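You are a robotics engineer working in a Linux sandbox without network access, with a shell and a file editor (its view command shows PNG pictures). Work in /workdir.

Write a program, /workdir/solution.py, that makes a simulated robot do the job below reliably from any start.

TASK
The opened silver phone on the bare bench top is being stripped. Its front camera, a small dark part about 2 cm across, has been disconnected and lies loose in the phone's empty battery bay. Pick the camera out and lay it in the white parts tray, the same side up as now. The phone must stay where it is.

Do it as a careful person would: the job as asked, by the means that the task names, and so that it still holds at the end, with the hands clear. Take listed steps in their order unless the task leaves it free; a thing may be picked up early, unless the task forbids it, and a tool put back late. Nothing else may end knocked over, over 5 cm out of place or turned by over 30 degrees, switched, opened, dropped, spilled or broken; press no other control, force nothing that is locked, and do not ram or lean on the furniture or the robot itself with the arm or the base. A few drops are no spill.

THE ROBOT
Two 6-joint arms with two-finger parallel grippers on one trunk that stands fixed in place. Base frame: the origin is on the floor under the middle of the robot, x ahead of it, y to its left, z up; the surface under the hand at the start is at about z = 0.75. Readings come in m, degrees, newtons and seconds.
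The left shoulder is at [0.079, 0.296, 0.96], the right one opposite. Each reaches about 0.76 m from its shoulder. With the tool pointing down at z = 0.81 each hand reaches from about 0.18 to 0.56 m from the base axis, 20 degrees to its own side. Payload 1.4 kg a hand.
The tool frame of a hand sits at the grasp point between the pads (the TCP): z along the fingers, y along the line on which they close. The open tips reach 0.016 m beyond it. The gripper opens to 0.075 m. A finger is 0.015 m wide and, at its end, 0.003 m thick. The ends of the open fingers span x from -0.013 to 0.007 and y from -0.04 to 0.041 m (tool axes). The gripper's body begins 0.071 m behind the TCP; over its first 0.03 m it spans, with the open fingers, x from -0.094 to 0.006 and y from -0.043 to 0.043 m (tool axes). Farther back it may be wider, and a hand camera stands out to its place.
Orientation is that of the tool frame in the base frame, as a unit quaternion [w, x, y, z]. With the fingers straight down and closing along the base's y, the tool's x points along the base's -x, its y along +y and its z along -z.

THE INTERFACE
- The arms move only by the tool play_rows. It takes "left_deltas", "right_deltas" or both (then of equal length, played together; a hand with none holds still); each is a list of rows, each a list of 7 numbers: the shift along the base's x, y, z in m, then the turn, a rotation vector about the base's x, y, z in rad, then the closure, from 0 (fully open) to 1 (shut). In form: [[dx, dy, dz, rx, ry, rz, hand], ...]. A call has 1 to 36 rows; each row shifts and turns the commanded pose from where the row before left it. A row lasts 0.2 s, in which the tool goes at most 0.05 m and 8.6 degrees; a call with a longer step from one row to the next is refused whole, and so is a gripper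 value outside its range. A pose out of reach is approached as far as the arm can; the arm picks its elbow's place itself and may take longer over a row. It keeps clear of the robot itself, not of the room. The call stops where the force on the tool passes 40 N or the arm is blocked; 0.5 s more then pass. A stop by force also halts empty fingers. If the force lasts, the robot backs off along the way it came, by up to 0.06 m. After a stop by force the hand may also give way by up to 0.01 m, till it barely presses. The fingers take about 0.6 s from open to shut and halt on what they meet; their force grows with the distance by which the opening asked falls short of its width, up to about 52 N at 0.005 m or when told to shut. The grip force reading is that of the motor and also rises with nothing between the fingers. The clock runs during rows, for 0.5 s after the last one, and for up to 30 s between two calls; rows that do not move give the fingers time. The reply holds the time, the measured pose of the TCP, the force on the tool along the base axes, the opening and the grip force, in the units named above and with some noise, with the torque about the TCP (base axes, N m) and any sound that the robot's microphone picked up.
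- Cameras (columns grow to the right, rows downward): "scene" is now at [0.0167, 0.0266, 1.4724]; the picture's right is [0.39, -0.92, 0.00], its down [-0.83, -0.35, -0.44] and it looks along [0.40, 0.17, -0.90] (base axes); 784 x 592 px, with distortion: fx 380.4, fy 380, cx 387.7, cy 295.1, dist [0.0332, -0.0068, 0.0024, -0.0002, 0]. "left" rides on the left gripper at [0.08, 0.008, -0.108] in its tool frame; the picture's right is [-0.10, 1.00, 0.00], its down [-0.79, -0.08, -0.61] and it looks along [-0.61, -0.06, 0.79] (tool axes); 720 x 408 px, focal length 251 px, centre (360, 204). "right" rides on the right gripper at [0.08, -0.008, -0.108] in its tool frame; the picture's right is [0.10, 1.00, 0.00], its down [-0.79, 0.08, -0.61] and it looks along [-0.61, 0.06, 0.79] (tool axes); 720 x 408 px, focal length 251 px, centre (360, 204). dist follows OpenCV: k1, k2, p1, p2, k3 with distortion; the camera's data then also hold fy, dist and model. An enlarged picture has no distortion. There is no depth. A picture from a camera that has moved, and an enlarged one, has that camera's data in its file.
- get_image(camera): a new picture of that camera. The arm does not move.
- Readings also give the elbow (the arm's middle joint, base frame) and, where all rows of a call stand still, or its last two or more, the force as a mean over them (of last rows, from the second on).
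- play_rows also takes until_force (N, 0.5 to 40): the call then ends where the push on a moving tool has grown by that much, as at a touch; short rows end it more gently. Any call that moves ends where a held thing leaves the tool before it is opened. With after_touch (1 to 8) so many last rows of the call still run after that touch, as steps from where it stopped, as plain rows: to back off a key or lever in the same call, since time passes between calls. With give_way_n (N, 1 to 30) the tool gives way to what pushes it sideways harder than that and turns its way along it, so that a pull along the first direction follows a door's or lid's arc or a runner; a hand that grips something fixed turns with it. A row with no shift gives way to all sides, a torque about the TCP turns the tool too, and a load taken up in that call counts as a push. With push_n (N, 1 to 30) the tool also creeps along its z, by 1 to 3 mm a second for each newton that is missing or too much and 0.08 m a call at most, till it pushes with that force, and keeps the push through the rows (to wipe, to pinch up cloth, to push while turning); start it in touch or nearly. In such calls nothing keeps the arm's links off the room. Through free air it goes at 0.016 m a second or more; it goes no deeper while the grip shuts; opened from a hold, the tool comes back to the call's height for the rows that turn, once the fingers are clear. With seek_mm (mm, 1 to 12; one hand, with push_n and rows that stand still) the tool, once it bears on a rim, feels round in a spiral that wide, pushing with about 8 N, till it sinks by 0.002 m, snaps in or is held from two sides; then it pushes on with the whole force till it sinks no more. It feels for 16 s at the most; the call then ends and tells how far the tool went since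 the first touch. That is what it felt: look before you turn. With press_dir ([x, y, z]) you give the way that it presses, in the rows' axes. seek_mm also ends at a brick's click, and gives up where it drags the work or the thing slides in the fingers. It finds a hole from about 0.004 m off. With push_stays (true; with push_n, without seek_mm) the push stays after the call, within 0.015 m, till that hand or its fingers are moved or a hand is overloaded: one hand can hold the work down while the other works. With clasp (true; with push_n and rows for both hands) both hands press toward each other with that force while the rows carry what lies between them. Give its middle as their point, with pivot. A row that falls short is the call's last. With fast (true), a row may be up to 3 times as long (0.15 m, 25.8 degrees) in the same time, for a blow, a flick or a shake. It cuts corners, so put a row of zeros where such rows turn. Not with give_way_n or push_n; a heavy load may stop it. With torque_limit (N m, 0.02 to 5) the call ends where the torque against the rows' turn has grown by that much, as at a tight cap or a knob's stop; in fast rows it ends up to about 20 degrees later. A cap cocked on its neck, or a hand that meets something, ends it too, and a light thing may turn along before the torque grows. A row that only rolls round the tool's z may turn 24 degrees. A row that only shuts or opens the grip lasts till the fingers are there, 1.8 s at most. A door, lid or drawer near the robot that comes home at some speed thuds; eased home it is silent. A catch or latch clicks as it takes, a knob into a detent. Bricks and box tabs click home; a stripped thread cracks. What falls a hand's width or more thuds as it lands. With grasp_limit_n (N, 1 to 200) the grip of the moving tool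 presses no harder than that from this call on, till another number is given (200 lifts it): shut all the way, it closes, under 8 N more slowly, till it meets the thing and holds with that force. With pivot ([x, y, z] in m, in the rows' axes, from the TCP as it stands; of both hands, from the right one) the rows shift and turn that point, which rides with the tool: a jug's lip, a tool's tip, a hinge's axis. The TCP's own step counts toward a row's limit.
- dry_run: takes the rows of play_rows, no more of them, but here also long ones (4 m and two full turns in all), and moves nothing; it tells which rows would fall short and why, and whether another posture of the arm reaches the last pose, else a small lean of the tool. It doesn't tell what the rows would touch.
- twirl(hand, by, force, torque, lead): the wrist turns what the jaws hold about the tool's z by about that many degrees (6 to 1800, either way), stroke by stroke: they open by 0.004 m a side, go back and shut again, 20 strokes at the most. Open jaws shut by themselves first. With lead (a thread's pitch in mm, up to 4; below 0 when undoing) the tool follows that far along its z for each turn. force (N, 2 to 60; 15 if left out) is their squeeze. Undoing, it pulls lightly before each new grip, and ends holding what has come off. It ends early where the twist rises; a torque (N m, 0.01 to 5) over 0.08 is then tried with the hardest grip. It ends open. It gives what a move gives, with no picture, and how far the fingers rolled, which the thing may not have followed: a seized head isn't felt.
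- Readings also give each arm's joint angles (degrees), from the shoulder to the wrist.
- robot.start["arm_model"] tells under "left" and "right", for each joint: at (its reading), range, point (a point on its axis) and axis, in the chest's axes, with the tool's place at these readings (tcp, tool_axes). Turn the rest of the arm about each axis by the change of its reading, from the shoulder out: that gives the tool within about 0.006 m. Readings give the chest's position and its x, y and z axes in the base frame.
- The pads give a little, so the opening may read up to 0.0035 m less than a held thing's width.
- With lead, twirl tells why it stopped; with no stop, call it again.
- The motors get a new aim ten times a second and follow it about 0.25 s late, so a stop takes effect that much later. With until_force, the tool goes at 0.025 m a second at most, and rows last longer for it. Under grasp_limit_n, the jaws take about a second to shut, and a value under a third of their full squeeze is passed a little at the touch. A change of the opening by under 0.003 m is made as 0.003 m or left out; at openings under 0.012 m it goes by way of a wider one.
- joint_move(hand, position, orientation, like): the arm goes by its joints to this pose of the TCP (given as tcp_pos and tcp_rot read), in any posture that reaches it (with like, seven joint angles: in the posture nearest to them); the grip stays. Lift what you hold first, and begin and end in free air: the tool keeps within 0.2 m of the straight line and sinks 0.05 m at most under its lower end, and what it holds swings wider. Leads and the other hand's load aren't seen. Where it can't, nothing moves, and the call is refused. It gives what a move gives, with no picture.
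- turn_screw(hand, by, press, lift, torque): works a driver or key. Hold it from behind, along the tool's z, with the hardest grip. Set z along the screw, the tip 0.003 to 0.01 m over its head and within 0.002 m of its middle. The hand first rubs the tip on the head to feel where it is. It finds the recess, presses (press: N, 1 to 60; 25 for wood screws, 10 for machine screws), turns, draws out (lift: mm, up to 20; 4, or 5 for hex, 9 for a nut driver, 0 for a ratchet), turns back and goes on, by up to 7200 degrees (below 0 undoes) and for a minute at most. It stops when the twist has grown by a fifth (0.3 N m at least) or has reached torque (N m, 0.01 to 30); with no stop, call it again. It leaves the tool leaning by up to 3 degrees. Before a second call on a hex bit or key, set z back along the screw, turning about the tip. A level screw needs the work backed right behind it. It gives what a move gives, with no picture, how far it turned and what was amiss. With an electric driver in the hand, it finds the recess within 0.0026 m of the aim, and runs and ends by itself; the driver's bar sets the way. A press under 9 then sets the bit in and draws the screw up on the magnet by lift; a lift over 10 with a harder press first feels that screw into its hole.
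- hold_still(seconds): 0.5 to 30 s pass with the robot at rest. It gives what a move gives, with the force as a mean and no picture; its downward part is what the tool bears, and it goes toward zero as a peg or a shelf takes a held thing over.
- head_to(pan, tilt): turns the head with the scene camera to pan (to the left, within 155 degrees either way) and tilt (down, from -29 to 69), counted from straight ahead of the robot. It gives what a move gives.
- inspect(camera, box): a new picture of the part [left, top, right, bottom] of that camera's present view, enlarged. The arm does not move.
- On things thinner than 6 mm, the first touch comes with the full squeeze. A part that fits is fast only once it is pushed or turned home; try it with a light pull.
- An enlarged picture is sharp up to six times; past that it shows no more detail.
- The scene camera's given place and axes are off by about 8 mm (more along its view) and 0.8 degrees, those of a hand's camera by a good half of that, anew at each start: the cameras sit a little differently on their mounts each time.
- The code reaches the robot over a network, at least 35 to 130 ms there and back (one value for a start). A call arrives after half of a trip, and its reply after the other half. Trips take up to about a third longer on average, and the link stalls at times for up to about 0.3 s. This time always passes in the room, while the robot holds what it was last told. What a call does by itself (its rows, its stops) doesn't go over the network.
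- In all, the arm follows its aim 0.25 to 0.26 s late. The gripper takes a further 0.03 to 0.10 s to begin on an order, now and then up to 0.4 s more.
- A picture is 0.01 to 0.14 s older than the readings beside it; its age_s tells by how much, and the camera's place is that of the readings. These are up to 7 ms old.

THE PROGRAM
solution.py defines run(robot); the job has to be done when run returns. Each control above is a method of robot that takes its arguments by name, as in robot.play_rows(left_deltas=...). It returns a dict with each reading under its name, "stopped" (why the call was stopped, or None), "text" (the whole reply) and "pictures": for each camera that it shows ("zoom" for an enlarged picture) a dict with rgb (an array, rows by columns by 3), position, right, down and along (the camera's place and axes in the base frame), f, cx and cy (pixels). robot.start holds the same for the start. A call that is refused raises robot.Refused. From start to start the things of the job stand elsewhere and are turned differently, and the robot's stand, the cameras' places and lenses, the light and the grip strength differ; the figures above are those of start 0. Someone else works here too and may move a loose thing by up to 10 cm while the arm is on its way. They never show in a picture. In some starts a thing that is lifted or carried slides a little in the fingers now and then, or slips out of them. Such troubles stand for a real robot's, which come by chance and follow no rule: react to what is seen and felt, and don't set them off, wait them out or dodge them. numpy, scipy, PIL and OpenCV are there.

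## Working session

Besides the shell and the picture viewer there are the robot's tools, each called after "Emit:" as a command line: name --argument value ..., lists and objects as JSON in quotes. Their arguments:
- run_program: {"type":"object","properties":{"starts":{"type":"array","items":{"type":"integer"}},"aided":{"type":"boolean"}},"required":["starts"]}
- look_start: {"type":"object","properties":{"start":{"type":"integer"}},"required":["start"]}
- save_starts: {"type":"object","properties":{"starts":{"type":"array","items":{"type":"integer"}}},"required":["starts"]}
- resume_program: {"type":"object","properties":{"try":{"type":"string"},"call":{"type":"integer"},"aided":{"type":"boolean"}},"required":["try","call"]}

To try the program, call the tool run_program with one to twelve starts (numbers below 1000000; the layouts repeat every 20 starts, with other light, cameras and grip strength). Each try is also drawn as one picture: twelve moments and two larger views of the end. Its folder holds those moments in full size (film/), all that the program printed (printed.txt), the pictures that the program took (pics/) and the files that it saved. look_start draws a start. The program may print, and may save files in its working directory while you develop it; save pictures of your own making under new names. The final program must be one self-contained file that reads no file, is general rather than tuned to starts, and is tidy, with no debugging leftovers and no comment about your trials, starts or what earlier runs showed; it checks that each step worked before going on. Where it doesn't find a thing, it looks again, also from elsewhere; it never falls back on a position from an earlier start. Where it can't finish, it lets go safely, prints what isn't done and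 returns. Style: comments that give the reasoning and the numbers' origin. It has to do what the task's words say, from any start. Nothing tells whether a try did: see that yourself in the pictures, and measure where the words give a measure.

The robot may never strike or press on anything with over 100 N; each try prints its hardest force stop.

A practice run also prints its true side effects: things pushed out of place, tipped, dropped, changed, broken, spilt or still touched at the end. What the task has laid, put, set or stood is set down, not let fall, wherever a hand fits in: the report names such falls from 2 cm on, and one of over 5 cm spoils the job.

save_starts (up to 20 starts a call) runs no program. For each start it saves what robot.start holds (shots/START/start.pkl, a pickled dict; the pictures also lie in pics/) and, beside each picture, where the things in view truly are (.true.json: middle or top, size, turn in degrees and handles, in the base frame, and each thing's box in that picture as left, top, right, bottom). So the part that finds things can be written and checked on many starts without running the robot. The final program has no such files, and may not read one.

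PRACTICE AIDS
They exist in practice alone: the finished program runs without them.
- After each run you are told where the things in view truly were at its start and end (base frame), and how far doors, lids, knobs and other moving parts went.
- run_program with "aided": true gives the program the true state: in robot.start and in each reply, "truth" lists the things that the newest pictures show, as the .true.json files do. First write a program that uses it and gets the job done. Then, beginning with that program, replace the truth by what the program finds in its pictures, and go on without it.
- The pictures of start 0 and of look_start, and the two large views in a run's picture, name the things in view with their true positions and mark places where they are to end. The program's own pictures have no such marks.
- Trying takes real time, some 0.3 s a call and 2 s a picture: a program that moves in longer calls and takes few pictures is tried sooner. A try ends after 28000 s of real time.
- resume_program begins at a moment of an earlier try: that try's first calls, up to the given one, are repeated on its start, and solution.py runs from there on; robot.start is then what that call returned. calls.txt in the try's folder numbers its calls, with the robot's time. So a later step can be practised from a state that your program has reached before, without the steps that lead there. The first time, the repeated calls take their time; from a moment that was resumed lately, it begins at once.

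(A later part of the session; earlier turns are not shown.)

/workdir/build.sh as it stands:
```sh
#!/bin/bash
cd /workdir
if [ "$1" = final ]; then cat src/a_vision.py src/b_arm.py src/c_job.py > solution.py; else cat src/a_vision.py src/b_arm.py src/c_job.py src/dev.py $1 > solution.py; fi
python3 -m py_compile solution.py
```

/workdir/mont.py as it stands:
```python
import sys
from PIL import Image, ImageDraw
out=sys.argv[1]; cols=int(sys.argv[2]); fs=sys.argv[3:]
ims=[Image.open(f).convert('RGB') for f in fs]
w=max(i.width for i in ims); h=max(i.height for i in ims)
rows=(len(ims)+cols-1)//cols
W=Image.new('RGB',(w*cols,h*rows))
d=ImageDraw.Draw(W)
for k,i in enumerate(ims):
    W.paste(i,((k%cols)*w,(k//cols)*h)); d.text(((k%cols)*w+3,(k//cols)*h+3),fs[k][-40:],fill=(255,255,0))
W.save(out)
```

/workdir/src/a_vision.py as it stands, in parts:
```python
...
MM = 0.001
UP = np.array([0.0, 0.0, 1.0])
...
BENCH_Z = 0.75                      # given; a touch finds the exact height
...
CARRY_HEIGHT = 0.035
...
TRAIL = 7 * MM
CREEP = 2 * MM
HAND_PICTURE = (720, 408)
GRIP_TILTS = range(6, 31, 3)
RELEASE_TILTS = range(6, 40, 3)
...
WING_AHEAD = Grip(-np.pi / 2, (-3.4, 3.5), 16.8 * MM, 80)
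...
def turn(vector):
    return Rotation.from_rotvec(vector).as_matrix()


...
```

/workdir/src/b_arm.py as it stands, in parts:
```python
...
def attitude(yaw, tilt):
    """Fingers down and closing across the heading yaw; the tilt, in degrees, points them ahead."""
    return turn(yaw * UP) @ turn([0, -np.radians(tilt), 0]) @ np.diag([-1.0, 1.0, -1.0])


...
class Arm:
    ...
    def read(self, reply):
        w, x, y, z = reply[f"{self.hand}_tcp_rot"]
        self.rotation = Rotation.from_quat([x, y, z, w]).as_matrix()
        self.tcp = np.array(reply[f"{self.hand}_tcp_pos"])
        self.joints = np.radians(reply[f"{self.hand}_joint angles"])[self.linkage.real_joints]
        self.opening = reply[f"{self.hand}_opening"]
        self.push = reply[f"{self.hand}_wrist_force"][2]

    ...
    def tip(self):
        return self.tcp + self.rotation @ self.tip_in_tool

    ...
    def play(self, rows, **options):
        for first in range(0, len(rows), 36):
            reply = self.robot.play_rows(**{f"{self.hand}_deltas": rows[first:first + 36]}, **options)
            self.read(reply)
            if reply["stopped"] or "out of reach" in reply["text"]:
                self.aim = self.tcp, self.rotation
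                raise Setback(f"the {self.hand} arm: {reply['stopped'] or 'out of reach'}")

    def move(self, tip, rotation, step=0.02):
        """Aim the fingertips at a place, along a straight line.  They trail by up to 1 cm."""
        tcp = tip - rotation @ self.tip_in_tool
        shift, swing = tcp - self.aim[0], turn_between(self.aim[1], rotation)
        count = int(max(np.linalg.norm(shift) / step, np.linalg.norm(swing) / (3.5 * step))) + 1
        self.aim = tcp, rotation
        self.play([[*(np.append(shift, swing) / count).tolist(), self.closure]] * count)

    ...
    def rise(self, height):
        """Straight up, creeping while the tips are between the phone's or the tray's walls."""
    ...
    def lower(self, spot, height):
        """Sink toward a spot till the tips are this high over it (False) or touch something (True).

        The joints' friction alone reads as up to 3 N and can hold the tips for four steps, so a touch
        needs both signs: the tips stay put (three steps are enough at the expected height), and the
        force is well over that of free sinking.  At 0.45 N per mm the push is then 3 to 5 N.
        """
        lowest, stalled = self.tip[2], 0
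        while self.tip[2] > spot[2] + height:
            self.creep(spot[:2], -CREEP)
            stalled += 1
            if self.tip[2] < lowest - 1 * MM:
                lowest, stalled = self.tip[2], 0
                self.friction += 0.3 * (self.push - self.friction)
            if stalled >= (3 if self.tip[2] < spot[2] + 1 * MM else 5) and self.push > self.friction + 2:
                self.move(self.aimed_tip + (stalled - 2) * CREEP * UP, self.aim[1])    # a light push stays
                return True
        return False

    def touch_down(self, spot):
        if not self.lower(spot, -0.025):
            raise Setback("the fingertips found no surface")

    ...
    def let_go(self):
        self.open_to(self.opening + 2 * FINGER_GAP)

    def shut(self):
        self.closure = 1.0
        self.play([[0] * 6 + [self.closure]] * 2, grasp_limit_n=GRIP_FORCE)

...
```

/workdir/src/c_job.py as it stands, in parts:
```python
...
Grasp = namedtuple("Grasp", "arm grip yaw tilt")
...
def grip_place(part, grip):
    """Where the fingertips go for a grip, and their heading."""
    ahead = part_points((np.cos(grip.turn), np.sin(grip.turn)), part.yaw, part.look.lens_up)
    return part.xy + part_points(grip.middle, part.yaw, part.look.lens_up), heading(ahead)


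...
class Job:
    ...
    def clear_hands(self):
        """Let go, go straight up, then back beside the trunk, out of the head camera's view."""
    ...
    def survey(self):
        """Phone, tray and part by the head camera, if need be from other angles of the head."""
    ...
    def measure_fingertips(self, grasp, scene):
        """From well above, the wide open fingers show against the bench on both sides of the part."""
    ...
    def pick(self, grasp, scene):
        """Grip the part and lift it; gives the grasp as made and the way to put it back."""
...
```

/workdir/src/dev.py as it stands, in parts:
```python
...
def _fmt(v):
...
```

Emit:
resume_program --try "020_start41" --call 48 --aided true

```text
start 41: the program ran to its end; ended at 149 s after 115 calls; force stops 0; side effects: front camera tipped; picture: runs/023_start41/film.png
truly, at the start (base frame, m): front camera middle [0.426, 0.099, 0.753], turned -90.0 degrees; white parts tray top [0.337, -0.108, 0.753], turned -27.0 degrees; opened phone middle [0.43, 0.09, 0.753], turned -90.0 degrees; speaker module middle [0.38, 0.07, 0.753], turned -90.0 degrees; parts tray middle [0.337, -0.108, 0.757], turned -27.0 degrees; logic board middle [0.439, 0.082, 0.753], turned -90.0 degrees; rear camera middle [0.491, 0.07, 0.753], turned -90.0 degrees; opened phone middle [0.697, 0.28, 0.8], turned -85.0 degrees
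truly, at the end (base frame, m): front camera middle [0.343, 0.179, 0.752], turned -16.0 degrees; white parts tray top [0.337, -0.108, 0.753], turned -27.0 degrees; opened phone middle [0.43, 0.09, 0.753], turned -90.0 degrees; speaker module middle [0.38, 0.07, 0.753], turned -90.0 degrees; phone screw middle [0.399, 0.077, 0.753], turned -90.0 degrees; logic board middle [0.44, 0.082, 0.753], turned -90.0 degrees; rear camera middle [0.491, 0.07, 0.753], turned -90.0 degrees; parts tray middle [0.337, -0.108, 0.757], turned -27.0 degrees; speaker module middle [0.649, 0.256, 0.8], turned -85.0 degrees; opened phone middle [0.697, 0.28, 0.8], turned -85.0 degrees; logic board middle [0.707, 0.273, 0.799], turned -85.0 degrees; opened phone middle [0.709, 0.278, 0.793], turned -81.0 degrees; mobile phone middle [0.71, 0.274, 0.786], turned -88.0 degrees; logic board middle [0.72, 0.271, 0.792], turned -81.0 degrees; table fan middle [0.551, 0.524, 0.935], turned -90.0 degrees; inline switch middle [0.716, 0.351, 0.761], turned -78.0 degrees
truly, parts that move: fan dial turns from 0 (shut) to 120 (open) degrees: 0 at the start, 0 to 0 on the way, 0 at the end; fan rotor turns from 0 (shut) to 360 (open) degrees: -0.2 at the start, -0.2 to -0.2 on the way, -0.2 at the end; tilting fan head turns from 0 (shut) to 30 (open) degrees: -0 at the start, -0 to -0 on the way, -0 at the end; tweezer arm turns from 0 (shut) to 3 (open) degrees: 3.2 at the start, 3.2 to 3.2 on the way, 3.2 at the end
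Part([384.8, 2.3] -68 2) 22.000000000000004
lifted tilt 178 z [0.781, 0.786] tip [374.7, -16.3, 791.1] F [0.7, -1.0, -4.1] op 16.2
tilted tilt 146 z [0.774, 0.788] tip [348.1, 175.3, 779.6] F [3.7, 0.7, -0.9] op 16.2
touched tilt 144 z [0.749, 0.764] tip [351.9, 173.3, 754.3] F [-0.2, 0.1, 1.3] op 16.2
drag tilt 144 z [0.749, 0.764] tip [351.3, 173.4, 754.2] F [1.1, 1.0, 2.5] op 16.2
drag tilt 143 z [0.749, 0.764] tip [350.2, 174.2, 754.1] F [1.4, -0.8, 1.3] op 16.2
drag tilt 142 z [0.749, 0.764] tip [348.9, 174.1, 754.1] F [3.4, 0.0, 0.7] op 16.2
drag tilt 142 z [0.749, 0.764] tip [347.2, 175.0, 753.8] F [2.2, 0.1, 0.5] op 16.2
drag tilt 142 z [0.749, 0.764] tip [344.2, 176.2, 753.8] F [3.3, -0.5, -0.6] op 16.2
drag tilt 141 z [0.749, 0.764] tip [341.8, 176.8, 754.0] F [2.9, 0.1, 0.0] op 16.2
drag tilt 141 z [0.749, 0.764] tip [339.4, 177.4, 753.8] F [2.9, 0.5, 0.0] op 16.2
drag tilt 141 z [0.749, 0.764] tip [337.6, 178.5, 753.5] F [2.7, -1.8, -0.5] op 16.2
drag tilt 140 z [0.749, 0.764] tip [334.9, 179.4, 753.3] F [3.5, -0.4, 0.5] op 16.2
open tilt 180 z [0.75, 0.754] tip [333.0, 180.2, 752.2] F [2.6, -0.1, 0.3] op 24.2
```

```bash
cd /workdir && grep -n "inspect" runs/023_start41/calls.txt | tail -14 | head -5; cat > src/exp5.py <<'E'

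def _tilt(robot,arm,label):
    r=robot.inspect(camera=arm.hand,box=[260,95,460,215])
    t=[t for t in r.get("truth",[]) if t["name"]=="front camera"]
    t=t[0] if t else {}
    print(label,"tilt",t.get("tilt"),"z",t.get("foot_top_z"),"tip",_fmt(arm.tip),"F",arm._r[arm.hand+"_wrist_force"],"op %.1f"%(arm.opening*1e3),"g",arm._r[arm.hand+"_grip_force"])
def _exp(robot):
    job=Job(robot); arm=job.arms[0]; arm.closure=1.0
    yaw=np.radians(-20); ahead=turn(yaw*UP)[:,0]
    for grip,push in ((12,8),(7,5),(7,8),(4,5),(2,3)):
        arm.play([[0]*6+[1]]*2,grasp_limit_n=grip,push_n=push,press_dir=[0,0,-1]); _tilt(robot,arm,"grip %s push %s"%(grip,push))
        for k in range(2):
            arm.play([[*(-0.002*ahead).tolist(),0,0,0,1]]*6,push_n=push,press_dir=[0,0,-1]); _tilt(robot,arm," drag")
        arm.aim=arm.tcp,arm.rotation
        arm.move(arm.tip+0.02*UP,arm.aim[1]); arm.move(arm.aimed_tip+0.02*ahead,arm.aim[1]); 
        arm.touch_down(np.append(arm.tip[:2],0.754))
_run=_exp
E
./build.sh src/exp5.py
```

```text
103:103 105.6 s inspect
113:113 114.1 s inspect
116:116 119.7 s inspect
135:135 133.6 s inspect
137:137 134.4 s inspect
```

Emit:
resume_program --try "023_start41" --call 135 --aided true

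```text
start 41: the program crashed; ended at 167 s after 42 calls; force stops 1, the hardest at 45 N; side effects: front camera tipped; front camera is still touched; picture: runs/024_start41/film.png
truly, at the start (base frame, m): front camera middle [0.426, 0.099, 0.753], turned -90.0 degrees; white parts tray top [0.337, -0.108, 0.753], turned -27.0 degrees; opened phone middle [0.43, 0.09, 0.753], turned -90.0 degrees; speaker module middle [0.38, 0.07, 0.753], turned -90.0 degrees; parts tray middle [0.337, -0.108, 0.757], turned -27.0 degrees; logic board middle [0.439, 0.082, 0.753], turned -90.0 degrees; rear camera middle [0.491, 0.07, 0.753], turned -90.0 degrees; opened phone middle [0.697, 0.28, 0.8], turned -85.0 degrees
truly, at the end (base frame, m): front camera middle [0.341, 0.179, 0.756], turned -23.0 degrees; white parts tray top [0.337, -0.108, 0.753], turned -27.0 degrees; opened phone middle [0.43, 0.09, 0.753], turned -90.0 degrees; speaker module middle [0.38, 0.07, 0.753], turned -90.0 degrees; phone screw middle [0.399, 0.077, 0.753], turned -90.0 degrees; logic board middle [0.44, 0.082, 0.753], turned -90.0 degrees; rear camera middle [0.491, 0.07, 0.753], turned -90.0 degrees; parts tray middle [0.337, -0.108, 0.757], turned -27.0 degrees; speaker module middle [0.649, 0.256, 0.8], turned -85.0 degrees; opened phone middle [0.697, 0.28, 0.8], turned -85.0 degrees; logic board middle [0.707, 0.273, 0.799], turned -85.0 degrees; opened phone middle [0.709, 0.278, 0.793], turned -81.0 degrees; mobile phone middle [0.71, 0.274, 0.786], turned -88.0 degrees; logic board middle [0.72, 0.271, 0.792], turned -81.0 degrees; table fan middle [0.551, 0.524, 0.935], turned -90.0 degrees; inline switch middle [0.716, 0.351, 0.761], turned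 -78.0 degrees
truly, parts that move: fan dial turns from 0 (shut) to 120 (open) degrees: 0 at the start, 0 to 0 on the way, 0 at the end; fan rotor turns from 0 (shut) to 360 (open) degrees: -0.2 at the start, -0.2 to -0.2 on the way, -0.2 at the end; tilting fan head turns from 0 (shut) to 30 (open) degrees: -0 at the start, -0 to -0 on the way, -0 at the end; tweezer arm turns from 0 (shut) to 3 (open) degrees: 3.2 at the start, 3.2 to 3.2 on the way, 3.2 at the end
grip 12 push 8 tilt 147 z [0.749, 0.763] tip [358.0, 170.4, 747.7] F [-3.5, 1.0, 9.6] op 16.3 g 12.2
 drag tilt 145 z [0.749, 0.763] tip [358.2, 169.7, 747.4] F [-0.5, 1.4, 9.7] op 16.3 g 12.6
 drag tilt 142 z [0.749, 0.764] tip [358.3, 169.8, 746.9] F [0.3, 0.6, 7.7] op 16.3 g 12.2
grip 7 push 5 tilt 148 z [0.749, 0.763] tip [350.7, 173.4, 747.6] F [-4.6, 2.8, 10.5] op 16.6 g 6.9
 drag tilt 146 z [0.749, 0.763] tip [349.9, 172.9, 747.6] F [0.2, 0.4, 5.8] op 16.6 g 6.4
 drag tilt 144 z [0.749, 0.763] tip [348.5, 173.3, 747.4] F [1.8, 1.1, 5.3] op 16.6 g 6.4
grip 7 push 8 tilt 150 z [0.75, 0.762] tip [341.0, 176.9, 747.9] F [-7.6, 4.1, 11.8] op 16.6 g 6.6
 drag tilt 148 z [0.75, 0.763] tip [340.3, 176.7, 747.7] F [-2.0, 1.9, 8.3] op 16.6 g 6.2
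 drag tilt 146 z [0.749, 0.763] tip [339.6, 176.6, 747.3] F [0.4, 0.2, 6.8] op 16.6 g 6.7
Traceback (most recent call last):
  File "solution.py", line 880, in run
    try: _run(_Spy(robot))
         ~~~~^^^^^^^^^^^^^
  File "solution.py", line 897, in _exp
    arm.touch_down(np.append(arm.tip[:2],0.754))
    ~~~~~~~~~~~~~~^^^^^^^^^^^^^^^^^^^^^^^^^^^^^^
  File "solution.py", line 843, in g
    r = f(*a, **k)
  File "solution.py", line 537, in touch_down
    if not self.lower(spot, -0.025):
           ~~~~~~~~~~^^^^^^^^^^^^^^
  File "solution.py", line 526, in lower
    self.creep(spot[:2], -CREEP)
    ~~~~~~~~~~^^^^^^^^^^^^^^^^^^
  File "solution.py", line 506, in creep
    self.move(self.aimed_tip + np.append(0.5 * (xy - self.tip[:2]), rise), self.aim[1])
    ~~~~~~~~~^^^^^^^^^^^^^^^^^^^^^^^^^^^^^^^^^^^^^^^^^^^^^^^^^^^^^^^^^^^^^^^^^^^^^^^^^^
  File "solution.py", line 843, in g
    r = f(*a, **k)
  File "solution.py", line 502, in move
    self.play([[*(np.append(shift, swing) / count).tolist(), self.closure]] * count)
    ~~~~~~~~~^^^^^^^^^^^^^^^^^^^^^^^^^^^^^^^^^^^^^^^^^^^^^^^^^^^^^^^^^^^^^^^^^^^^^^^
  File "solution.py", line 494, in play
    raise Setback(f"the {self.hand} arm: {reply['stopped'] or 'out of reach'}")
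<run_path>.Setback: the left arm: stopped in row 1 (left hand): the force on the tool passed its limit at 45 N (the readings are from after the stop); the commanded pose is now the measured one
```

```bash
cd /workdir && grep -v "#" runs/024_start41/dev.txt | cut -c1-150 | tail -32;  python3 mont.py /tmp/m.png 3 $(ls runs/024_start41/pics/*zoom.png | sed -n '1p;3p;9p')
```

```text
   move l tip [337.5, 178.7, 748.1] lead [-20.8, 8.9, -18.7] open 16.3 Fz -5.6 t 139.2
   move l tip [349.2, 174.5, 748.0] lead [-27.9, 11.5, -18.8] open 16.3 Fz 3.5 t 140.2
   move l tip [350.2, 174.4, 748.1] lead [-27.0, 11.4, -16.8] open 16.3 Fz 5.7 t 140.9
   move l tip [350.7, 173.6, 747.6] lead [-25.9, 10.6, -15.3] open 16.3 Fz 10.8 t 141.7
   move l tip [350.6, 173.4, 747.6] lead [-25.3, 10.0, -13.3] open 16.3 Fz 10.7 t 142.4
   move l tip [350.6, 173.2, 747.6] lead [-25.3, 9.8, -15.3] open 16.3 Fz 8.5 t 143.2
touch_down tip [350.6, 173.2, 747.6] open 16.3 grip 12.5
   move l tip [325.9, 182.4, 749.4] lead [-22.5, 9.1, -18.0] open 16.6 Fz -3.5 t 148.8
   move l tip [342.4, 176.8, 750.7] lead [-24.9, 10.3, -16.7] open 16.6 Fz 0.5 t 149.8
   move l tip [341.1, 177.4, 748.2] lead [-26.1, 10.9, -17.3] open 16.6 Fz 1.4 t 150.6
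   move l tip [341.1, 177.4, 748.0] lead [-26.7, 11.3, -15.5] open 16.6 Fz 7.6 t 151.3
   move l tip [341.0, 176.9, 747.9] lead [-27.5, 11.1, -13.6] open 16.6 Fz 11.9 t 152.1
   move l tip [341.2, 177.1, 747.7] lead [-27.9, 11.4, -11.8] open 16.6 Fz 17.3 t 152.8
   move l tip [341.1, 177.0, 747.8] lead [-28.0, 11.3, -13.7] open 16.6 Fz 14.7 t 153.6
touch_down tip [341.1, 177.0, 747.8] open 16.6 grip 6.4
   move l tip [323.1, 184.3, 752.3] lead [-16.5, 7.7, -15.1] open 16.6 Fz -2.9 t 159.3
   move l tip [339.2, 177.4, 753.9] lead [-19.2, 7.7, -13.4] open 16.6 Fz 1.1 t 160.3
   move l tip [338.9, 178.3, 751.9] lead [-19.5, 8.6, -13.5] open 16.6 Fz 1.7 t 161.1
   move l tip [338.0, 178.6, 748.8] lead [-20.5, 9.3, -14.5] open 16.6 Fz 2.3 t 161.8
   move l tip [338.3, 178.0, 748.0] lead [-20.8, 9.3, -13.3] open 16.6 Fz 6.6 t 162.6
   move l tip [338.2, 177.7, 747.8] lead [-21.4, 9.3, -11.5] open 16.6 Fz 11.6 t 163.3
   move l tip [338.2, 177.6, 747.6] lead [-21.8, 9.4, -9.7] open 16.6 Fz 17.7 t 164.1
   move l tip [338.4, 177.9, 747.3] lead [-22.1, 9.8, -8.0] open 16.6 Fz 23.0 t 164.8
   move l tip [338.3, 177.5, 747.3] lead [-22.6, 9.6, -6.1] open 16.6 Fz 26.9 t 165.6
   move l tip [338.1, 177.8, 746.4] lead [-23.2, 9.9, -4.9] open 16.6 Fz 33.1 t 166.4
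STOPPED stopped in row 1 (left hand): the force on the tool passed its limit at 45 N (the readings are from after the stop); the commanded pose is now
!! move Setback('the left arm: stopped in row 1 (left hand): the force on the tool passed its limit at 45 N (the readings are from after the stop); th
!! touch_down Setback('the left arm: stopped in row 1 (left hand): the force on the tool passed its limit at 45 N (the readings are from after the sto
cpu 0
```

View /tmp/m.png

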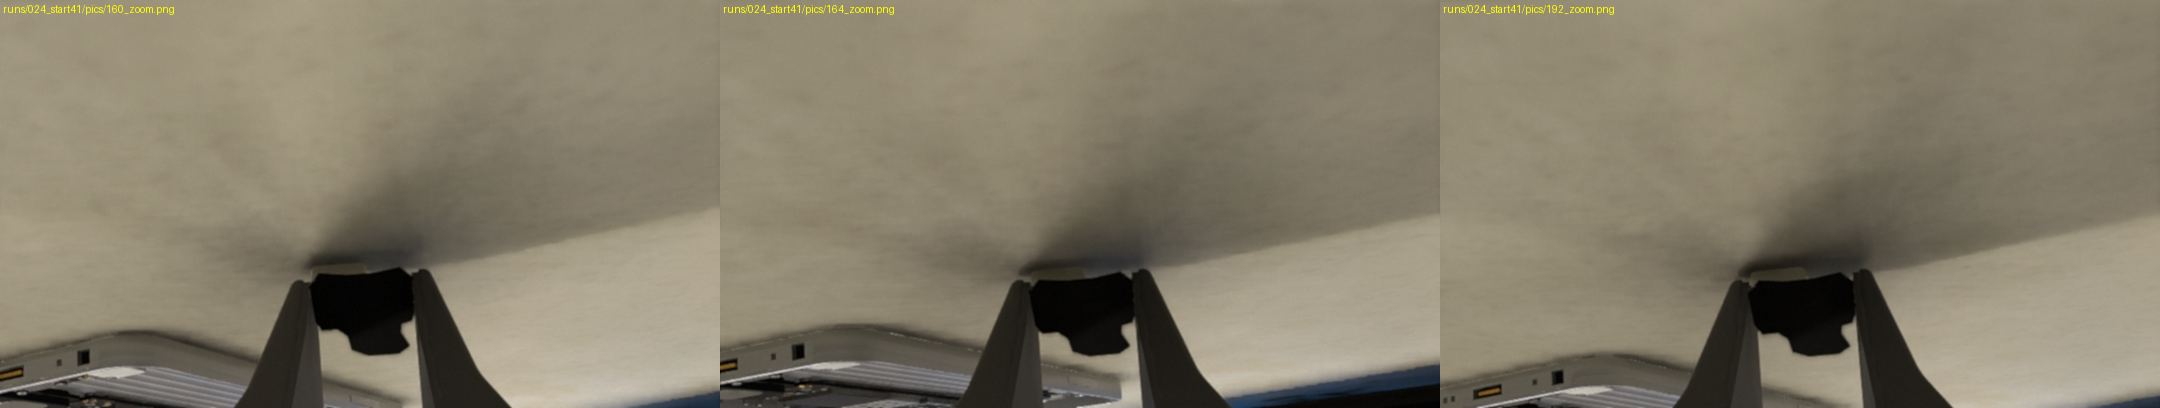

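```bash
cd /workdir && python3 - <<'E'
p='src/b_arm.py'; s=open(p).read()
s=s.replace('''            if stalled >= (3 if self.tip[2] < spot[2] + 1 * MM else 5) and self.push > self.friction + 2:
                self.move(self.aimed_tip + (stalled - 2) * CREEP * UP, self.aim[1])    # a light push stays
''','''            stuck = stalled >= (3 if self.tip[2] < spot[2] + 1 * MM else 5)
            if stuck and self.push > self.friction + 2 or self.push > FIRM_PUSH:
                self.move(self.aimed_tip + max(stalled - 2, 1) * CREEP * UP, self.aim[1])    # a light push stays
''')
open(p,'w').write(s)
p='src/a_vision.py'; s=open(p).read()
s=s.replace("CREEP = 2 * MM\n","CREEP = 2 * MM\nFIRM_PUSH = 8\n")
open(p,'w').write(s)
E
cat > src/exp5.py <<'E'

def _tilt(robot,arm,label):
    r=robot.inspect(camera=arm.hand,box=[260,95,460,215])
    t=[t for t in r.get("truth",[]) if t["name"]=="front camera"]
    t=t[0] if t else {}
    print(label,"tilt",t.get("tilt"),"z",t.get("foot_top_z"),"tip",_fmt(arm.tip),"F",arm._r[arm.hand+"_wrist_force"],"op %.1f"%(arm.opening*1e3),"g",arm._r[arm.hand+"_grip_force"])
def _exp(robot):
    global GRIP_TILTS
    job=Job(robot); job.clear_hands(); scene=job.survey(); arm=job.arms[0]
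    xy,yaw=grip_place(scene.part,WING_AHEAD)
    job.measure_fingertips(Grasp(arm,WING_AHEAD,yaw,6),scene)
    GRIP_TILTS=[39]
    grasp,origin=job.pick(Grasp(arm,WING_AHEAD,yaw,39),scene)
    _tilt(robot,arm,"lifted")
    spot=np.append([0.36,0.2],BENCH_Z)+arm.offset; yaw=np.radians(72); ahead=turn(yaw*UP)[:,0]
    arm.move(spot+CARRY_HEIGHT*UP,attitude(yaw,20))
    arm.move(spot+0.04*UP,attitude(yaw,-36)); _tilt(robot,arm,"tilted")
    arm.touch_down(spot+0.012*UP); _tilt(robot,arm,"touched")
    for k in range(8):
        arm.move(arm.aimed_tip+0.005*ahead-0.0015*UP,arm.aim[1]); _tilt(robot,arm,"drag")
    arm.let_go(); _tilt(robot,arm,"open"); arm.rise(CARRY_HEIGHT)
_run=_exp
E
./build.sh src/exp5.py
```

```text
(no output)
```

Emit:
resume_program --try "020_start41" --call 48 --aided true

```text
start 41: the program crashed; ended at 95 s after 43 calls; force stops 0; side effects: front camera tipped; picture: runs/025_start41/film.png
truly, at the start (base frame, m): front camera middle [0.426, 0.099, 0.753], turned -90.0 degrees; white parts tray top [0.337, -0.108, 0.753], turned -27.0 degrees; opened phone middle [0.43, 0.09, 0.753], turned -90.0 degrees; speaker module middle [0.38, 0.07, 0.753], turned -90.0 degrees; parts tray middle [0.337, -0.108, 0.757], turned -27.0 degrees; logic board middle [0.439, 0.082, 0.753], turned -90.0 degrees; rear camera middle [0.491, 0.07, 0.753], turned -90.0 degrees; opened phone middle [0.697, 0.28, 0.8], turned -85.0 degrees
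truly, at the end (base frame, m): front camera middle [0.382, -0.015, 0.752], turned 21.0 degrees; white parts tray top [0.337, -0.108, 0.753], turned -27.0 degrees; opened phone middle [0.43, 0.09, 0.753], turned -90.0 degrees; speaker module middle [0.38, 0.07, 0.753], turned -90.0 degrees; parts tray middle [0.337, -0.108, 0.757], turned -27.0 degrees; phone screw middle [0.399, 0.077, 0.753], turned -90.0 degrees; logic board middle [0.44, 0.082, 0.753], turned -90.0 degrees; rear camera middle [0.491, 0.07, 0.753], turned -90.0 degrees; curved tweezers middle [0.719, -0.139, 0.787], turned -5.0 degrees; tweezer arm middle [0.709, -0.136, 0.792], turned to 3.2 degrees (shut 0.0, open 3.0); repair mat middle [0.75, 0.0, 0.786], turned -88.0 degrees; speaker module middle [0.649, 0.256, 0.8], turned -85.0 degrees; lap desk middle [0.767, 0.028, 0.766], turned -90.0 degrees; logic board middle [0.707, 0.273, 0.799], turned -85.0 degrees; opened phone middle [0.697, 0.28, 0.8], turned -85.0 degrees; mobile phone middle [0.71, 0.274, 0.786], turned -88.0 degrees
truly, parts that move: fan dial turns from 0 (shut) to 120 (open) degrees: 0 at the start, 0 to 0 on the way, 0 at the end; fan rotor turns from 0 (shut) to 360 (open) degrees: -0.2 at the start, -0.2 to -0.2 on the way, -0.2 at the end; tilting fan head turns from 0 (shut) to 30 (open) degrees: -0 at the start, -0 to -0 on the way, -0 at the end; tweezer arm turns from 0 (shut) to 3 (open) degrees: 3.2 at the start, 3.2 to 3.2 on the way, 3.2 at the end; right folding leg turns from 0 (shut) to 102 (open) degrees: 0.1 at the start, 0.1 to 0.1 on the way, 0.1 at the end; left folding leg turns from 0 (shut) to 102 (open) degrees: 0.1 at the start, 0.1 to 0.1 on the way, 0.1 at the end
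Traceback (most recent call last):
  File "solution.py", line 882, in run
    try: _run(_Spy(robot))
         ~~~~^^^^^^^^^^^^^
  File "solution.py", line 896, in _exp
    grasp,origin=job.pick(Grasp(arm,WING_AHEAD,yaw,39),scene)
                 ~~~~~~~~^^^^^^^^^^^^^^^^^^^^^^^^^^^^^^^^^^^^
  File "solution.py", line 845, in g
    r = f(*a, **k)
  File "solution.py", line 763, in pick
    floor_z = self.straddle(grasp, scene, spot)
  File "solution.py", line 845, in g
    r = f(*a, **k)
  File "solution.py", line 745, in straddle
    spot, _ = self.sight_part(grasp, scene, spot, 3, floor_z)
              ~~~~~~~~~~~~~~~^^^^^^^^^^^^^^^^^^^^^^^^^^^^^^^^
  File "solution.py", line 845, in g
    r = f(*a, **k)
  File "solution.py", line 719, in sight_part
    raise Setback("the part is not where it was")
<run_path>.Setback: the part is not where it was
```

```bash
cd /workdir && grep -E "fit_part|sight|locate|==" runs/025_start41/dev.txt | cut -c1-150 | tail -14;  python3 mont.py /tmp/m.png 3 $(ls runs/025_start41/pics/*zoom.png | tail -3)
```

```text
   fit_part 2 Found([378.5, -25.4] -64 0.84)
sight_part tip-spot [15.8, 23.5, 47.9] yaw 26 offset [-2.1, 0.3, 6.8]
   locate_camera None
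   fit_part 2 Found([376.9, -25.9] -62 0.74)
sight_part tip-spot [1.9, 2.4, 27.2] yaw 28 offset [-2.1, 0.3, 6.8]
== approach (Grasp(left 26 39 g-90), [372.2, -24.5, 756.8])
   locate_camera None
   fit_part 2 Found([377.5, -25.4] -58 0.64)
sight_part tip-spot [-0.6, -1.4, 8.6] yaw 32 offset [-2.1, 0.3, 6.8]
   fit_part 2 Found([360.8, -23.7] -108 0.65)
sight_part tip-spot [10.3, -11.1, 0.0] yaw -18 offset [-2.1, 0.3, 6.8]
   locate_camera None
   fit_part 2 Found([380.2, -24.5] -58 0.62)
!! sight_part Setback('the part is not where it was')
```

View /tmp/m.png

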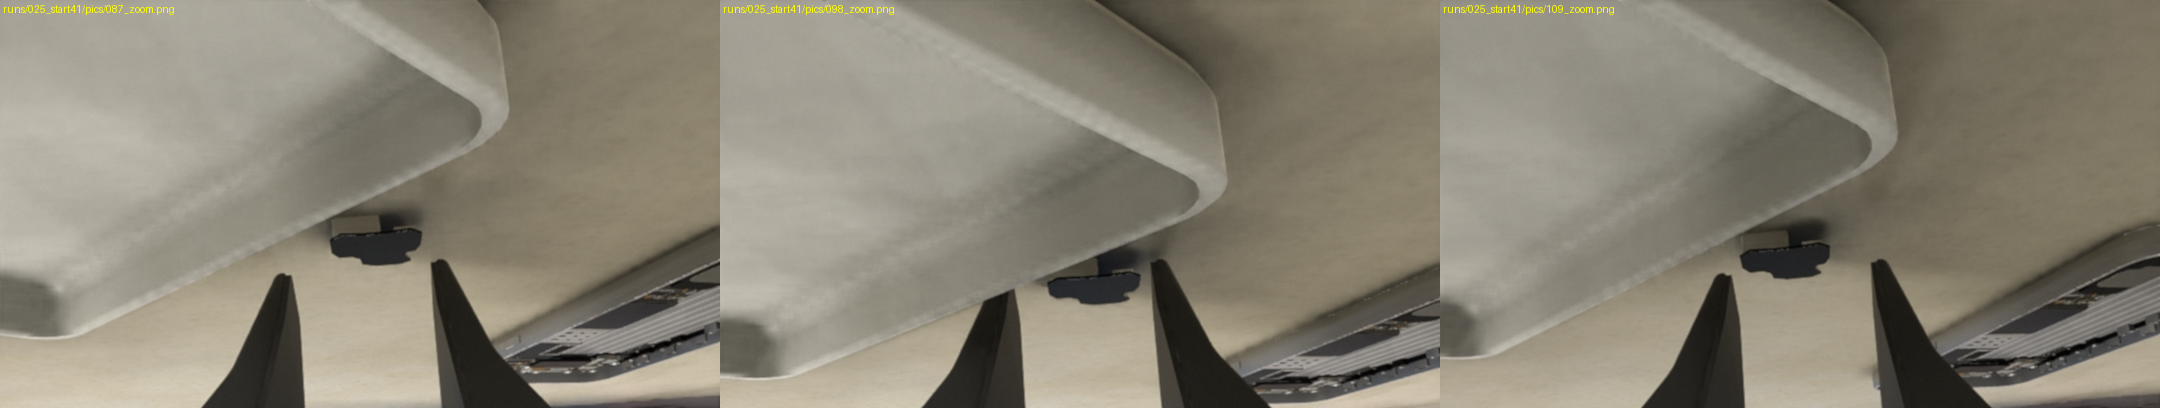

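```bash
cd /workdir && python3 - <<'E'
s=open('src/exp5.py').read()
s=s[:s.index('def _exp')]+'''def _exp(robot):
    job=Job(robot); arm=job.arms[0]; arm.closure=1.0
    arm.let_go(); _tilt(robot,arm,"open"); arm.shut(); _tilt(robot,arm,"shut")
    spot=arm.tip
    arm.play([[0,0,0.01,0,0,0,1]]*5); arm.play([[0,0,0,0,0,0,1]]); arm.aim=arm.tcp,arm.rotation; _tilt(robot,arm,"lifted")
    yaw=np.radians(72); ahead=turn(yaw*UP)[:,0]
    arm.move(spot+0.05*UP,attitude(yaw,20))
    arm.move(spot+0.04*UP,attitude(yaw,-36)); _tilt(robot,arm,"tilted")
    arm.touch_down(spot+0.0*UP); _tilt(robot,arm,"touched")
    for k in range(8):
        arm.move(arm.aimed_tip+0.005*ahead-0.0015*UP,arm.aim[1]); _tilt(robot,arm,"drag")
    arm.let_go(); _tilt(robot,arm,"open"); arm.rise(CARRY_HEIGHT)
_run=_exp
'''
open('src/exp5.py','w').write(s)
E
./build.sh src/exp5.py
```

```text
(no output)
```

Emit:
resume_program --try "023_start41" --call 135 --aided true

```text
start 41: the program ran to its end; ended at 179 s after 59 calls; force stops 0; side effects: front camera tipped; picture: runs/026_start41/film.png
truly, at the start (base frame, m): front camera middle [0.426, 0.099, 0.753], turned -90.0 degrees; white parts tray top [0.337, -0.108, 0.753], turned -27.0 degrees; opened phone middle [0.43, 0.09, 0.753], turned -90.0 degrees; speaker module middle [0.38, 0.07, 0.753], turned -90.0 degrees; parts tray middle [0.337, -0.108, 0.757], turned -27.0 degrees; logic board middle [0.439, 0.082, 0.753], turned -90.0 degrees; rear camera middle [0.491, 0.07, 0.753], turned -90.0 degrees; opened phone middle [0.697, 0.28, 0.8], turned -85.0 degrees
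truly, at the end (base frame, m): front camera middle [0.363, 0.194, 0.752], turned 76.0 degrees; white parts tray top [0.337, -0.108, 0.753], turned -27.0 degrees; opened phone middle [0.43, 0.09, 0.753], turned -90.0 degrees; speaker module middle [0.38, 0.07, 0.753], turned -90.0 degrees; logic board middle [0.44, 0.082, 0.753], turned -90.0 degrees; rear camera middle [0.491, 0.07, 0.753], turned -90.0 degrees; speaker module middle [0.649, 0.256, 0.8], turned -85.0 degrees; parts tray middle [0.337, -0.108, 0.757], turned -27.0 degrees; opened phone middle [0.697, 0.28, 0.8], turned -85.0 degrees; logic board middle [0.707, 0.273, 0.799], turned -85.0 degrees; opened phone middle [0.709, 0.278, 0.793], turned -81.0 degrees; mobile phone middle [0.71, 0.274, 0.786], turned -88.0 degrees; table fan middle [0.551, 0.524, 0.935], turned -90.0 degrees; inline switch middle [0.716, 0.351, 0.761], turned -78.0 degrees; ribbed parts tray middle [0.726, 0.338, 0.752], turned -90.0 degrees; left folding leg middle [0.768, 0.143, 0.76], turned to 0.1 degrees (shut 0.0, open 102.0)
truly, parts that move: left folding leg turns from 0 (shut) to 102 (open) degrees: 0.1 at the start, 0.1 to 0.1 on the way, 0.1 at the end; fan dial turns from 0 (shut) to 120 (open) degrees: 0 at the start, 0 to 0 on the way, 0 at the end
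open tilt 180 z [0.75, 0.754] tip [355.9, 171.1, 749.3] F [0.7, 1.5, 1.6] op 24.2 g 0.0
shut tilt 178 z [0.75, 0.754] tip [355.8, 171.0, 749.3] F [0.1, 0.1, 0.7] op 16.2 g 13.7
lifted tilt 177 z [0.789, 0.794] tip [349.3, 174.5, 790.0] F [-0.6, 1.0, -1.9] op 16.2 g 13.3
tilted tilt 105 z [0.783, 0.802] tip [358.6, 168.9, 795.1] F [-2.5, -1.6, 1.6] op 16.2 g 13.1
touched tilt 110 z [0.749, 0.768] tip [356.2, 169.1, 760.9] F [0.6, 0.1, 1.5] op 16.2 g 13.5
drag tilt 110 z [0.749, 0.768] tip [356.4, 171.5, 760.7] F [-2.5, -2.3, 2.9] op 16.2 g 13.5
drag tilt 110 z [0.749, 0.768] tip [357.5, 175.6, 760.8] F [-0.9, -1.7, 2.6] op 16.2 g 13.1
drag tilt 109 z [0.749, 0.768] tip [358.3, 179.3, 760.6] F [-3.9, -2.1, 4.4] op 16.2 g 13.7
drag tilt 109 z [0.749, 0.768] tip [359.6, 182.8, 760.4] F [-3.4, -2.2, 4.2] op 16.2 g 13.1
drag tilt 108 z [0.749, 0.768] tip [360.7, 187.3, 760.6] F [-2.7, -3.5, 4.8] op 16.2 g 13.3
drag tilt 108 z [0.749, 0.768] tip [361.8, 191.4, 760.3] F [-3.6, -2.1, 4.7] op 16.2 g 13.3
drag tilt 107 z [0.749, 0.768] tip [362.5, 195.2, 760.1] F [-2.9, -3.9, 5.7] op 16.2 g 13.6
drag tilt 107 z [0.749, 0.768] tip [363.6, 199.2, 760.0] F [-3.1, -3.0, 5.1] op 16.2 g 13.3
open tilt 180 z [0.75, 0.754] tip [365.1, 201.5, 757.7] F [-3.3, -4.1, 5.8] op 24.1 g 0.2
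```

```bash
cd /workdir && grep -n "inspect" runs/026_start41/calls.txt | tail -8; python3 - <<'E'
s=open('src/exp5.py').read()
s=s[:s.index('def _exp')]+'''def _exp(robot):
    job=Job(robot); arm=job.arms[0]; arm.closure=1.0
    yaw=np.radians(72); ahead=turn(yaw*UP)[:,0]
    for grip in (8,6,5,4,3,2,1):
        for k in range(2):
            arm.play([[*(0.002*ahead).tolist(),0,0,0,1]]*2,grasp_limit_n=grip); _tilt(robot,arm,"grip %s"%grip)
    arm.let_go(); _tilt(robot,arm,"open"); arm.aim=arm.tcp,arm.rotation; arm.rise(CARRY_HEIGHT)
_run=_exp
'''
open('src/exp5.py','w').write(s)
E
./build.sh src/exp5.py
```

```text
173:173 166.6 s inspect
175:175 167.4 s inspect
177:177 168.3 s inspect
179:179 169.1 s inspect
181:181 169.9 s inspect
183:183 170.8 s inspect
185:185 171.6 s inspect
187:187 172.7 s inspect
```

Emit:
resume_program --try "026_start41" --call 183 --aided true

```text
start 41: the program ran to its end; ended at 195 s after 40 calls; force stops 0; side effects: front camera tipped; picture: runs/027_start41/film.png
truly, at the start (base frame, m): front camera middle [0.426, 0.099, 0.753], turned -90.0 degrees; white parts tray top [0.337, -0.108, 0.753], turned -27.0 degrees; opened phone middle [0.43, 0.09, 0.753], turned -90.0 degrees; speaker module middle [0.38, 0.07, 0.753], turned -90.0 degrees; parts tray middle [0.337, -0.108, 0.757], turned -27.0 degrees; logic board middle [0.439, 0.082, 0.753], turned -90.0 degrees; rear camera middle [0.491, 0.07, 0.753], turned -90.0 degrees; opened phone middle [0.697, 0.28, 0.8], turned -85.0 degrees
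truly, at the end (base frame, m): front camera middle [0.375, 0.235, 0.752], turned 72.0 degrees; white parts tray top [0.337, -0.108, 0.753], turned -27.0 degrees; opened phone middle [0.43, 0.09, 0.753], turned -90.0 degrees; speaker module middle [0.38, 0.07, 0.753], turned -90.0 degrees; logic board middle [0.44, 0.082, 0.753], turned -90.0 degrees; rear camera middle [0.491, 0.07, 0.753], turned -90.0 degrees; speaker module middle [0.649, 0.256, 0.8], turned -85.0 degrees; parts tray middle [0.337, -0.108, 0.757], turned -27.0 degrees; table fan middle [0.551, 0.524, 0.935], turned -90.0 degrees; opened phone middle [0.697, 0.28, 0.8], turned -85.0 degrees; opened phone middle [0.709, 0.278, 0.793], turned -81.0 degrees; logic board middle [0.707, 0.273, 0.799], turned -85.0 degrees; mobile phone middle [0.71, 0.274, 0.786], turned -88.0 degrees; inline switch middle [0.716, 0.351, 0.761], turned -78.0 degrees; ribbed parts tray middle [0.726, 0.338, 0.752], turned -90.0 degrees; left folding leg middle [0.768, 0.143, 0.76], turned to 0.1 degrees (shut 0.0, open 102.0)
truly, parts that move: left folding leg turns from 0 (shut) to 102 (open) degrees: 0.1 at the start, 0.1 to 0.1 on the way, 0.1 at the end; fan dial turns from 0 (shut) to 120 (open) degrees: 0 at the start, 0 to 0 on the way, 0 at the end
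grip 8 tilt 107 z [0.749, 0.768] tip [363.4, 198.2, 760.3] F [-3.8, -3.1, 4.7] op 16.3 g 10.8
grip 8 tilt 107 z [0.749, 0.768] tip [365.0, 202.6, 760.1] F [-3.3, -2.9, 4.5] op 16.3 g 11.1
grip 6 tilt 106 z [0.749, 0.768] tip [366.7, 206.4, 759.9] F [-2.3, -1.7, 3.9] op 16.6 g 6.5
grip 6 tilt 106 z [0.749, 0.768] tip [367.9, 210.0, 759.8] F [-4.3, -2.9, 3.9] op 16.6 g 6.7
grip 5 tilt 104 z [0.749, 0.768] tip [369.3, 214.0, 759.9] F [-2.6, -2.6, 4.2] op 16.6 g 6.6
grip 5 tilt 98 z [0.75, 0.768] tip [370.5, 217.6, 760.0] F [-2.1, -3.0, 4.5] op 16.6 g 6.6
grip 4 tilt 91 z [0.75, 0.768] tip [371.8, 222.0, 759.9] F [-3.1, -2.2, 5.3] op 16.6 g 5.8
grip 4 tilt 91 z [0.75, 0.768] tip [373.3, 226.6, 760.0] F [-2.1, -1.6, 4.8] op 16.6 g 6.9
grip 3 tilt 91 z [0.75, 0.768] tip [374.6, 230.6, 760.1] F [-3.6, -2.4, 5.0] op 16.6 g 6.4
grip 3 tilt 91 z [0.75, 0.768] tip [375.7, 233.9, 760.3] F [-2.6, -2.7, 4.0] op 16.6 g 6.2
grip 2 tilt 91 z [0.75, 0.768] tip [377.4, 238.7, 760.2] F [-4.3, -3.2, 4.0] op 16.6 g 5.2
grip 2 tilt 91 z [0.75, 0.768] tip [378.5, 241.9, 760.2] F [-5.7, -3.3, 5.9] op 16.6 g 5.4
grip 1 tilt 89 z [0.75, 0.768] tip [379.6, 246.6, 760.0] F [-4.8, -2.3, 5.3] op 16.6 g 4.3
grip 1 tilt 89 z [0.75, 0.768] tip [380.9, 250.5, 759.9] F [-6.7, -4.1, 5.9] op 16.6 g 4.7
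open tilt 180 z [0.75, 0.754] tip [380.2, 253.1, 757.5] F [-0.8, -2.4, 2.3] op 24.6 g 0.1
```

```bash
cd /workdir && python3 - <<'E'
s=open('src/exp5.py').read()
s=s[:s.index('def _exp')]+'''def _exp(robot):
    job=Job(robot); arm=job.arms[0]; arm.closure=1.0
    yaw=np.radians(72); ahead=turn(yaw*UP)[:,0]
    for k in range(12):
        arm.play([[*(0.002*ahead-0.001*UP).tolist(),0,0,0,1]]*2,grasp_limit_n=4); _tilt(robot,arm,"k %s"%k)
    arm.let_go(); _tilt(robot,arm,"open"); arm.aim=arm.tcp,arm.rotation; arm.rise(CARRY_HEIGHT)
_run=_exp
'''
open('src/exp5.py','w').write(s)
E
./build.sh src/exp5.py
```

```text
(no output)
```

Emit:
resume_program --try "026_start41" --call 183 --aided true

```text
start 41: the program ran to its end; ended at 199 s after 45 calls; force stops 0; side effects: none; picture: runs/028_start41/film.png
truly, at the start (base frame, m): front camera middle [0.426, 0.099, 0.753], turned -90.0 degrees; white parts tray top [0.337, -0.108, 0.753], turned -27.0 degrees; opened phone middle [0.43, 0.09, 0.753], turned -90.0 degrees; speaker module middle [0.38, 0.07, 0.753], turned -90.0 degrees; parts tray middle [0.337, -0.108, 0.757], turned -27.0 degrees; logic board middle [0.439, 0.082, 0.753], turned -90.0 degrees; rear camera middle [0.491, 0.07, 0.753], turned -90.0 degrees; opened phone middle [0.697, 0.28, 0.8], turned -85.0 degrees
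truly, at the end (base frame, m): front camera middle [0.375, 0.229, 0.752], turned -114.0 degrees; white parts tray top [0.337, -0.108, 0.753], turned -27.0 degrees; opened phone middle [0.43, 0.09, 0.753], turned -90.0 degrees; speaker module middle [0.38, 0.07, 0.753], turned -90.0 degrees; logic board middle [0.44, 0.082, 0.753], turned -90.0 degrees; rear camera middle [0.491, 0.07, 0.753], turned -90.0 degrees; speaker module middle [0.649, 0.256, 0.8], turned -85.0 degrees; parts tray middle [0.337, -0.108, 0.757], turned -27.0 degrees; opened phone middle [0.697, 0.28, 0.8], turned -85.0 degrees; logic board middle [0.707, 0.273, 0.799], turned -85.0 degrees; opened phone middle [0.709, 0.278, 0.793], turned -81.0 degrees; table fan middle [0.551, 0.524, 0.935], turned -90.0 degrees; mobile phone middle [0.71, 0.274, 0.786], turned -88.0 degrees; inline switch middle [0.716, 0.351, 0.761], turned -78.0 degrees; ribbed parts tray middle [0.726, 0.338, 0.752], turned -90.0 degrees; speaker module middle [0.809, 0.244, 0.816], turned -89.0 degrees
k 0 tilt 97 z [0.75, 0.768] tip [364.2, 198.4, 759.7] F [-3.0, -3.6, 4.9] op 16.6 g 6.5
k 1 tilt 80 z [0.75, 0.768] tip [366.0, 202.9, 758.9] F [-3.2, -3.8, 4.5] op 16.6 g 6.8
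k 2 tilt 78 z [0.75, 0.769] tip [366.5, 204.4, 758.8] F [-3.2, -5.2, 6.3] op 16.6 g 7.2
k 3 tilt 77 z [0.75, 0.769] tip [367.3, 206.2, 758.4] F [-3.6, -5.3, 8.0] op 16.6 g 6.1
k 4 tilt 76 z [0.75, 0.769] tip [368.9, 208.8, 758.5] F [-5.0, -6.3, 9.5] op 16.6 g 6.9
k 5 tilt 76 z [0.751, 0.769] tip [369.7, 211.3, 758.9] F [-3.1, -7.0, 10.0] op 16.6 g 6.8
k 6 tilt 76 z [0.752, 0.771] tip [370.8, 214.1, 759.9] F [-3.6, -6.4, 11.0] op 16.6 g 6.5
k 7 tilt 75 z [0.753, 0.771] tip [372.3, 217.1, 760.5] F [-2.5, -7.2, 10.6] op 16.6 g 7.2
k 8 tilt 75 z [0.753, 0.772] tip [372.8, 219.6, 761.1] F [-3.7, -7.7, 13.8] op 16.6 g 5.9
k 9 tilt 74 z [0.754, 0.773] tip [373.3, 221.9, 762.2] F [-2.0, -8.9, 14.2] op 16.6 g 6.3
k 10 tilt 74 z [0.755, 0.774] tip [374.2, 224.8, 763.1] F [-3.5, -8.2, 13.4] op 16.6 g 6.4
k 11 tilt 73 z [0.756, 0.775] tip [374.2, 225.8, 764.0] F [-3.3, -7.9, 15.1] op 16.6 g 6.4
open tilt 0 z [0.75, 0.754] tip [378.9, 227.6, 762.9] F [-1.5, -7.2, 13.8] op 24.2 g 0.0
```

```bash
cd /workdir && python3 - <<'E'
import json,glob,numpy as np
T=np.array([[-0.10,1,0],[-0.79,-0.08,-0.61],[-0.61,-0.06,0.79]])
for f in sorted(glob.glob('runs/026_start41/pics/*zoom.json'))[:5]+sorted(glob.glob('runs/028_start41/pics/*zoom.json'))[:8]:
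    j=json.load(open(f)); A=np.array([j['right'],j['down'],j['along']])
    R=A.T@np.linalg.inv(T).T
    tcp=np.array(j['position'])-R@[0.08,0.008,-0.108]
    tip=tcp+R@[0.007,0,0.016]
    c=[(tcp+R@[-0.094,y,-0.071])[2]-tip[2] for y in (-0.043,0.043)]
    print(f[-26:],'tilt %.1f side %.1f'%(-np.degrees(np.arcsin(R[2,0])),np.degrees(np.arcsin(R[2,1]))),'tip z %.1f'%(tip[2]*1e3),np.round(np.array(c)*1e3,1))
E
python3 mont.py /tmp/m.png 3 $(ls runs/028_start41/film/*.png | tail -3) $(ls runs/028_start41/pics/*zoom.png | sed -n '1p;3p;13p')
```

```text
start41/pics/161_zoom.json tilt 40.3 side -0.4 tip z 749.7 [131.9 131.4]
start41/pics/163_zoom.json tilt 40.3 side -0.4 tip z 749.7 [131.9 131.4]
start41/pics/165_zoom.json tilt 40.3 side -0.4 tip z 749.6 [131.9 131.3]
start41/pics/168_zoom.json tilt 38.7 side -0.3 tip z 790.8 [131.2 130.8]
start41/pics/172_zoom.json tilt -34.5 side -0.3 tip z 795.7 [14.7 14.2]
start41/pics/215_zoom.json tilt -38.4 side 0.5 tip z 760.4 [5.  5.8]
start41/pics/217_zoom.json tilt -38.5 side 0.3 tip z 759.9 [5.  5.5]
start41/pics/219_zoom.json tilt -38.7 side 0.3 tip z 759.5 [4.5 5. ]
start41/pics/221_zoom.json tilt -38.8 side 0.8 tip z 758.7 [3.8 5. ]
start41/pics/223_zoom.json tilt -38.9 side 1.2 tip z 758.8 [3.3 5.1]
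start41/pics/225_zoom.json tilt -39.1 side 1.5 tip z 759.0 [2.6 4.8]
start41/pics/227_zoom.json tilt -39.3 side 1.4 tip z 759.3 [2.3 4.4]
start41/pics/229_zoom.json tilt -39.8 side 1.7 tip z 760.4 [0.8 3.3]
```

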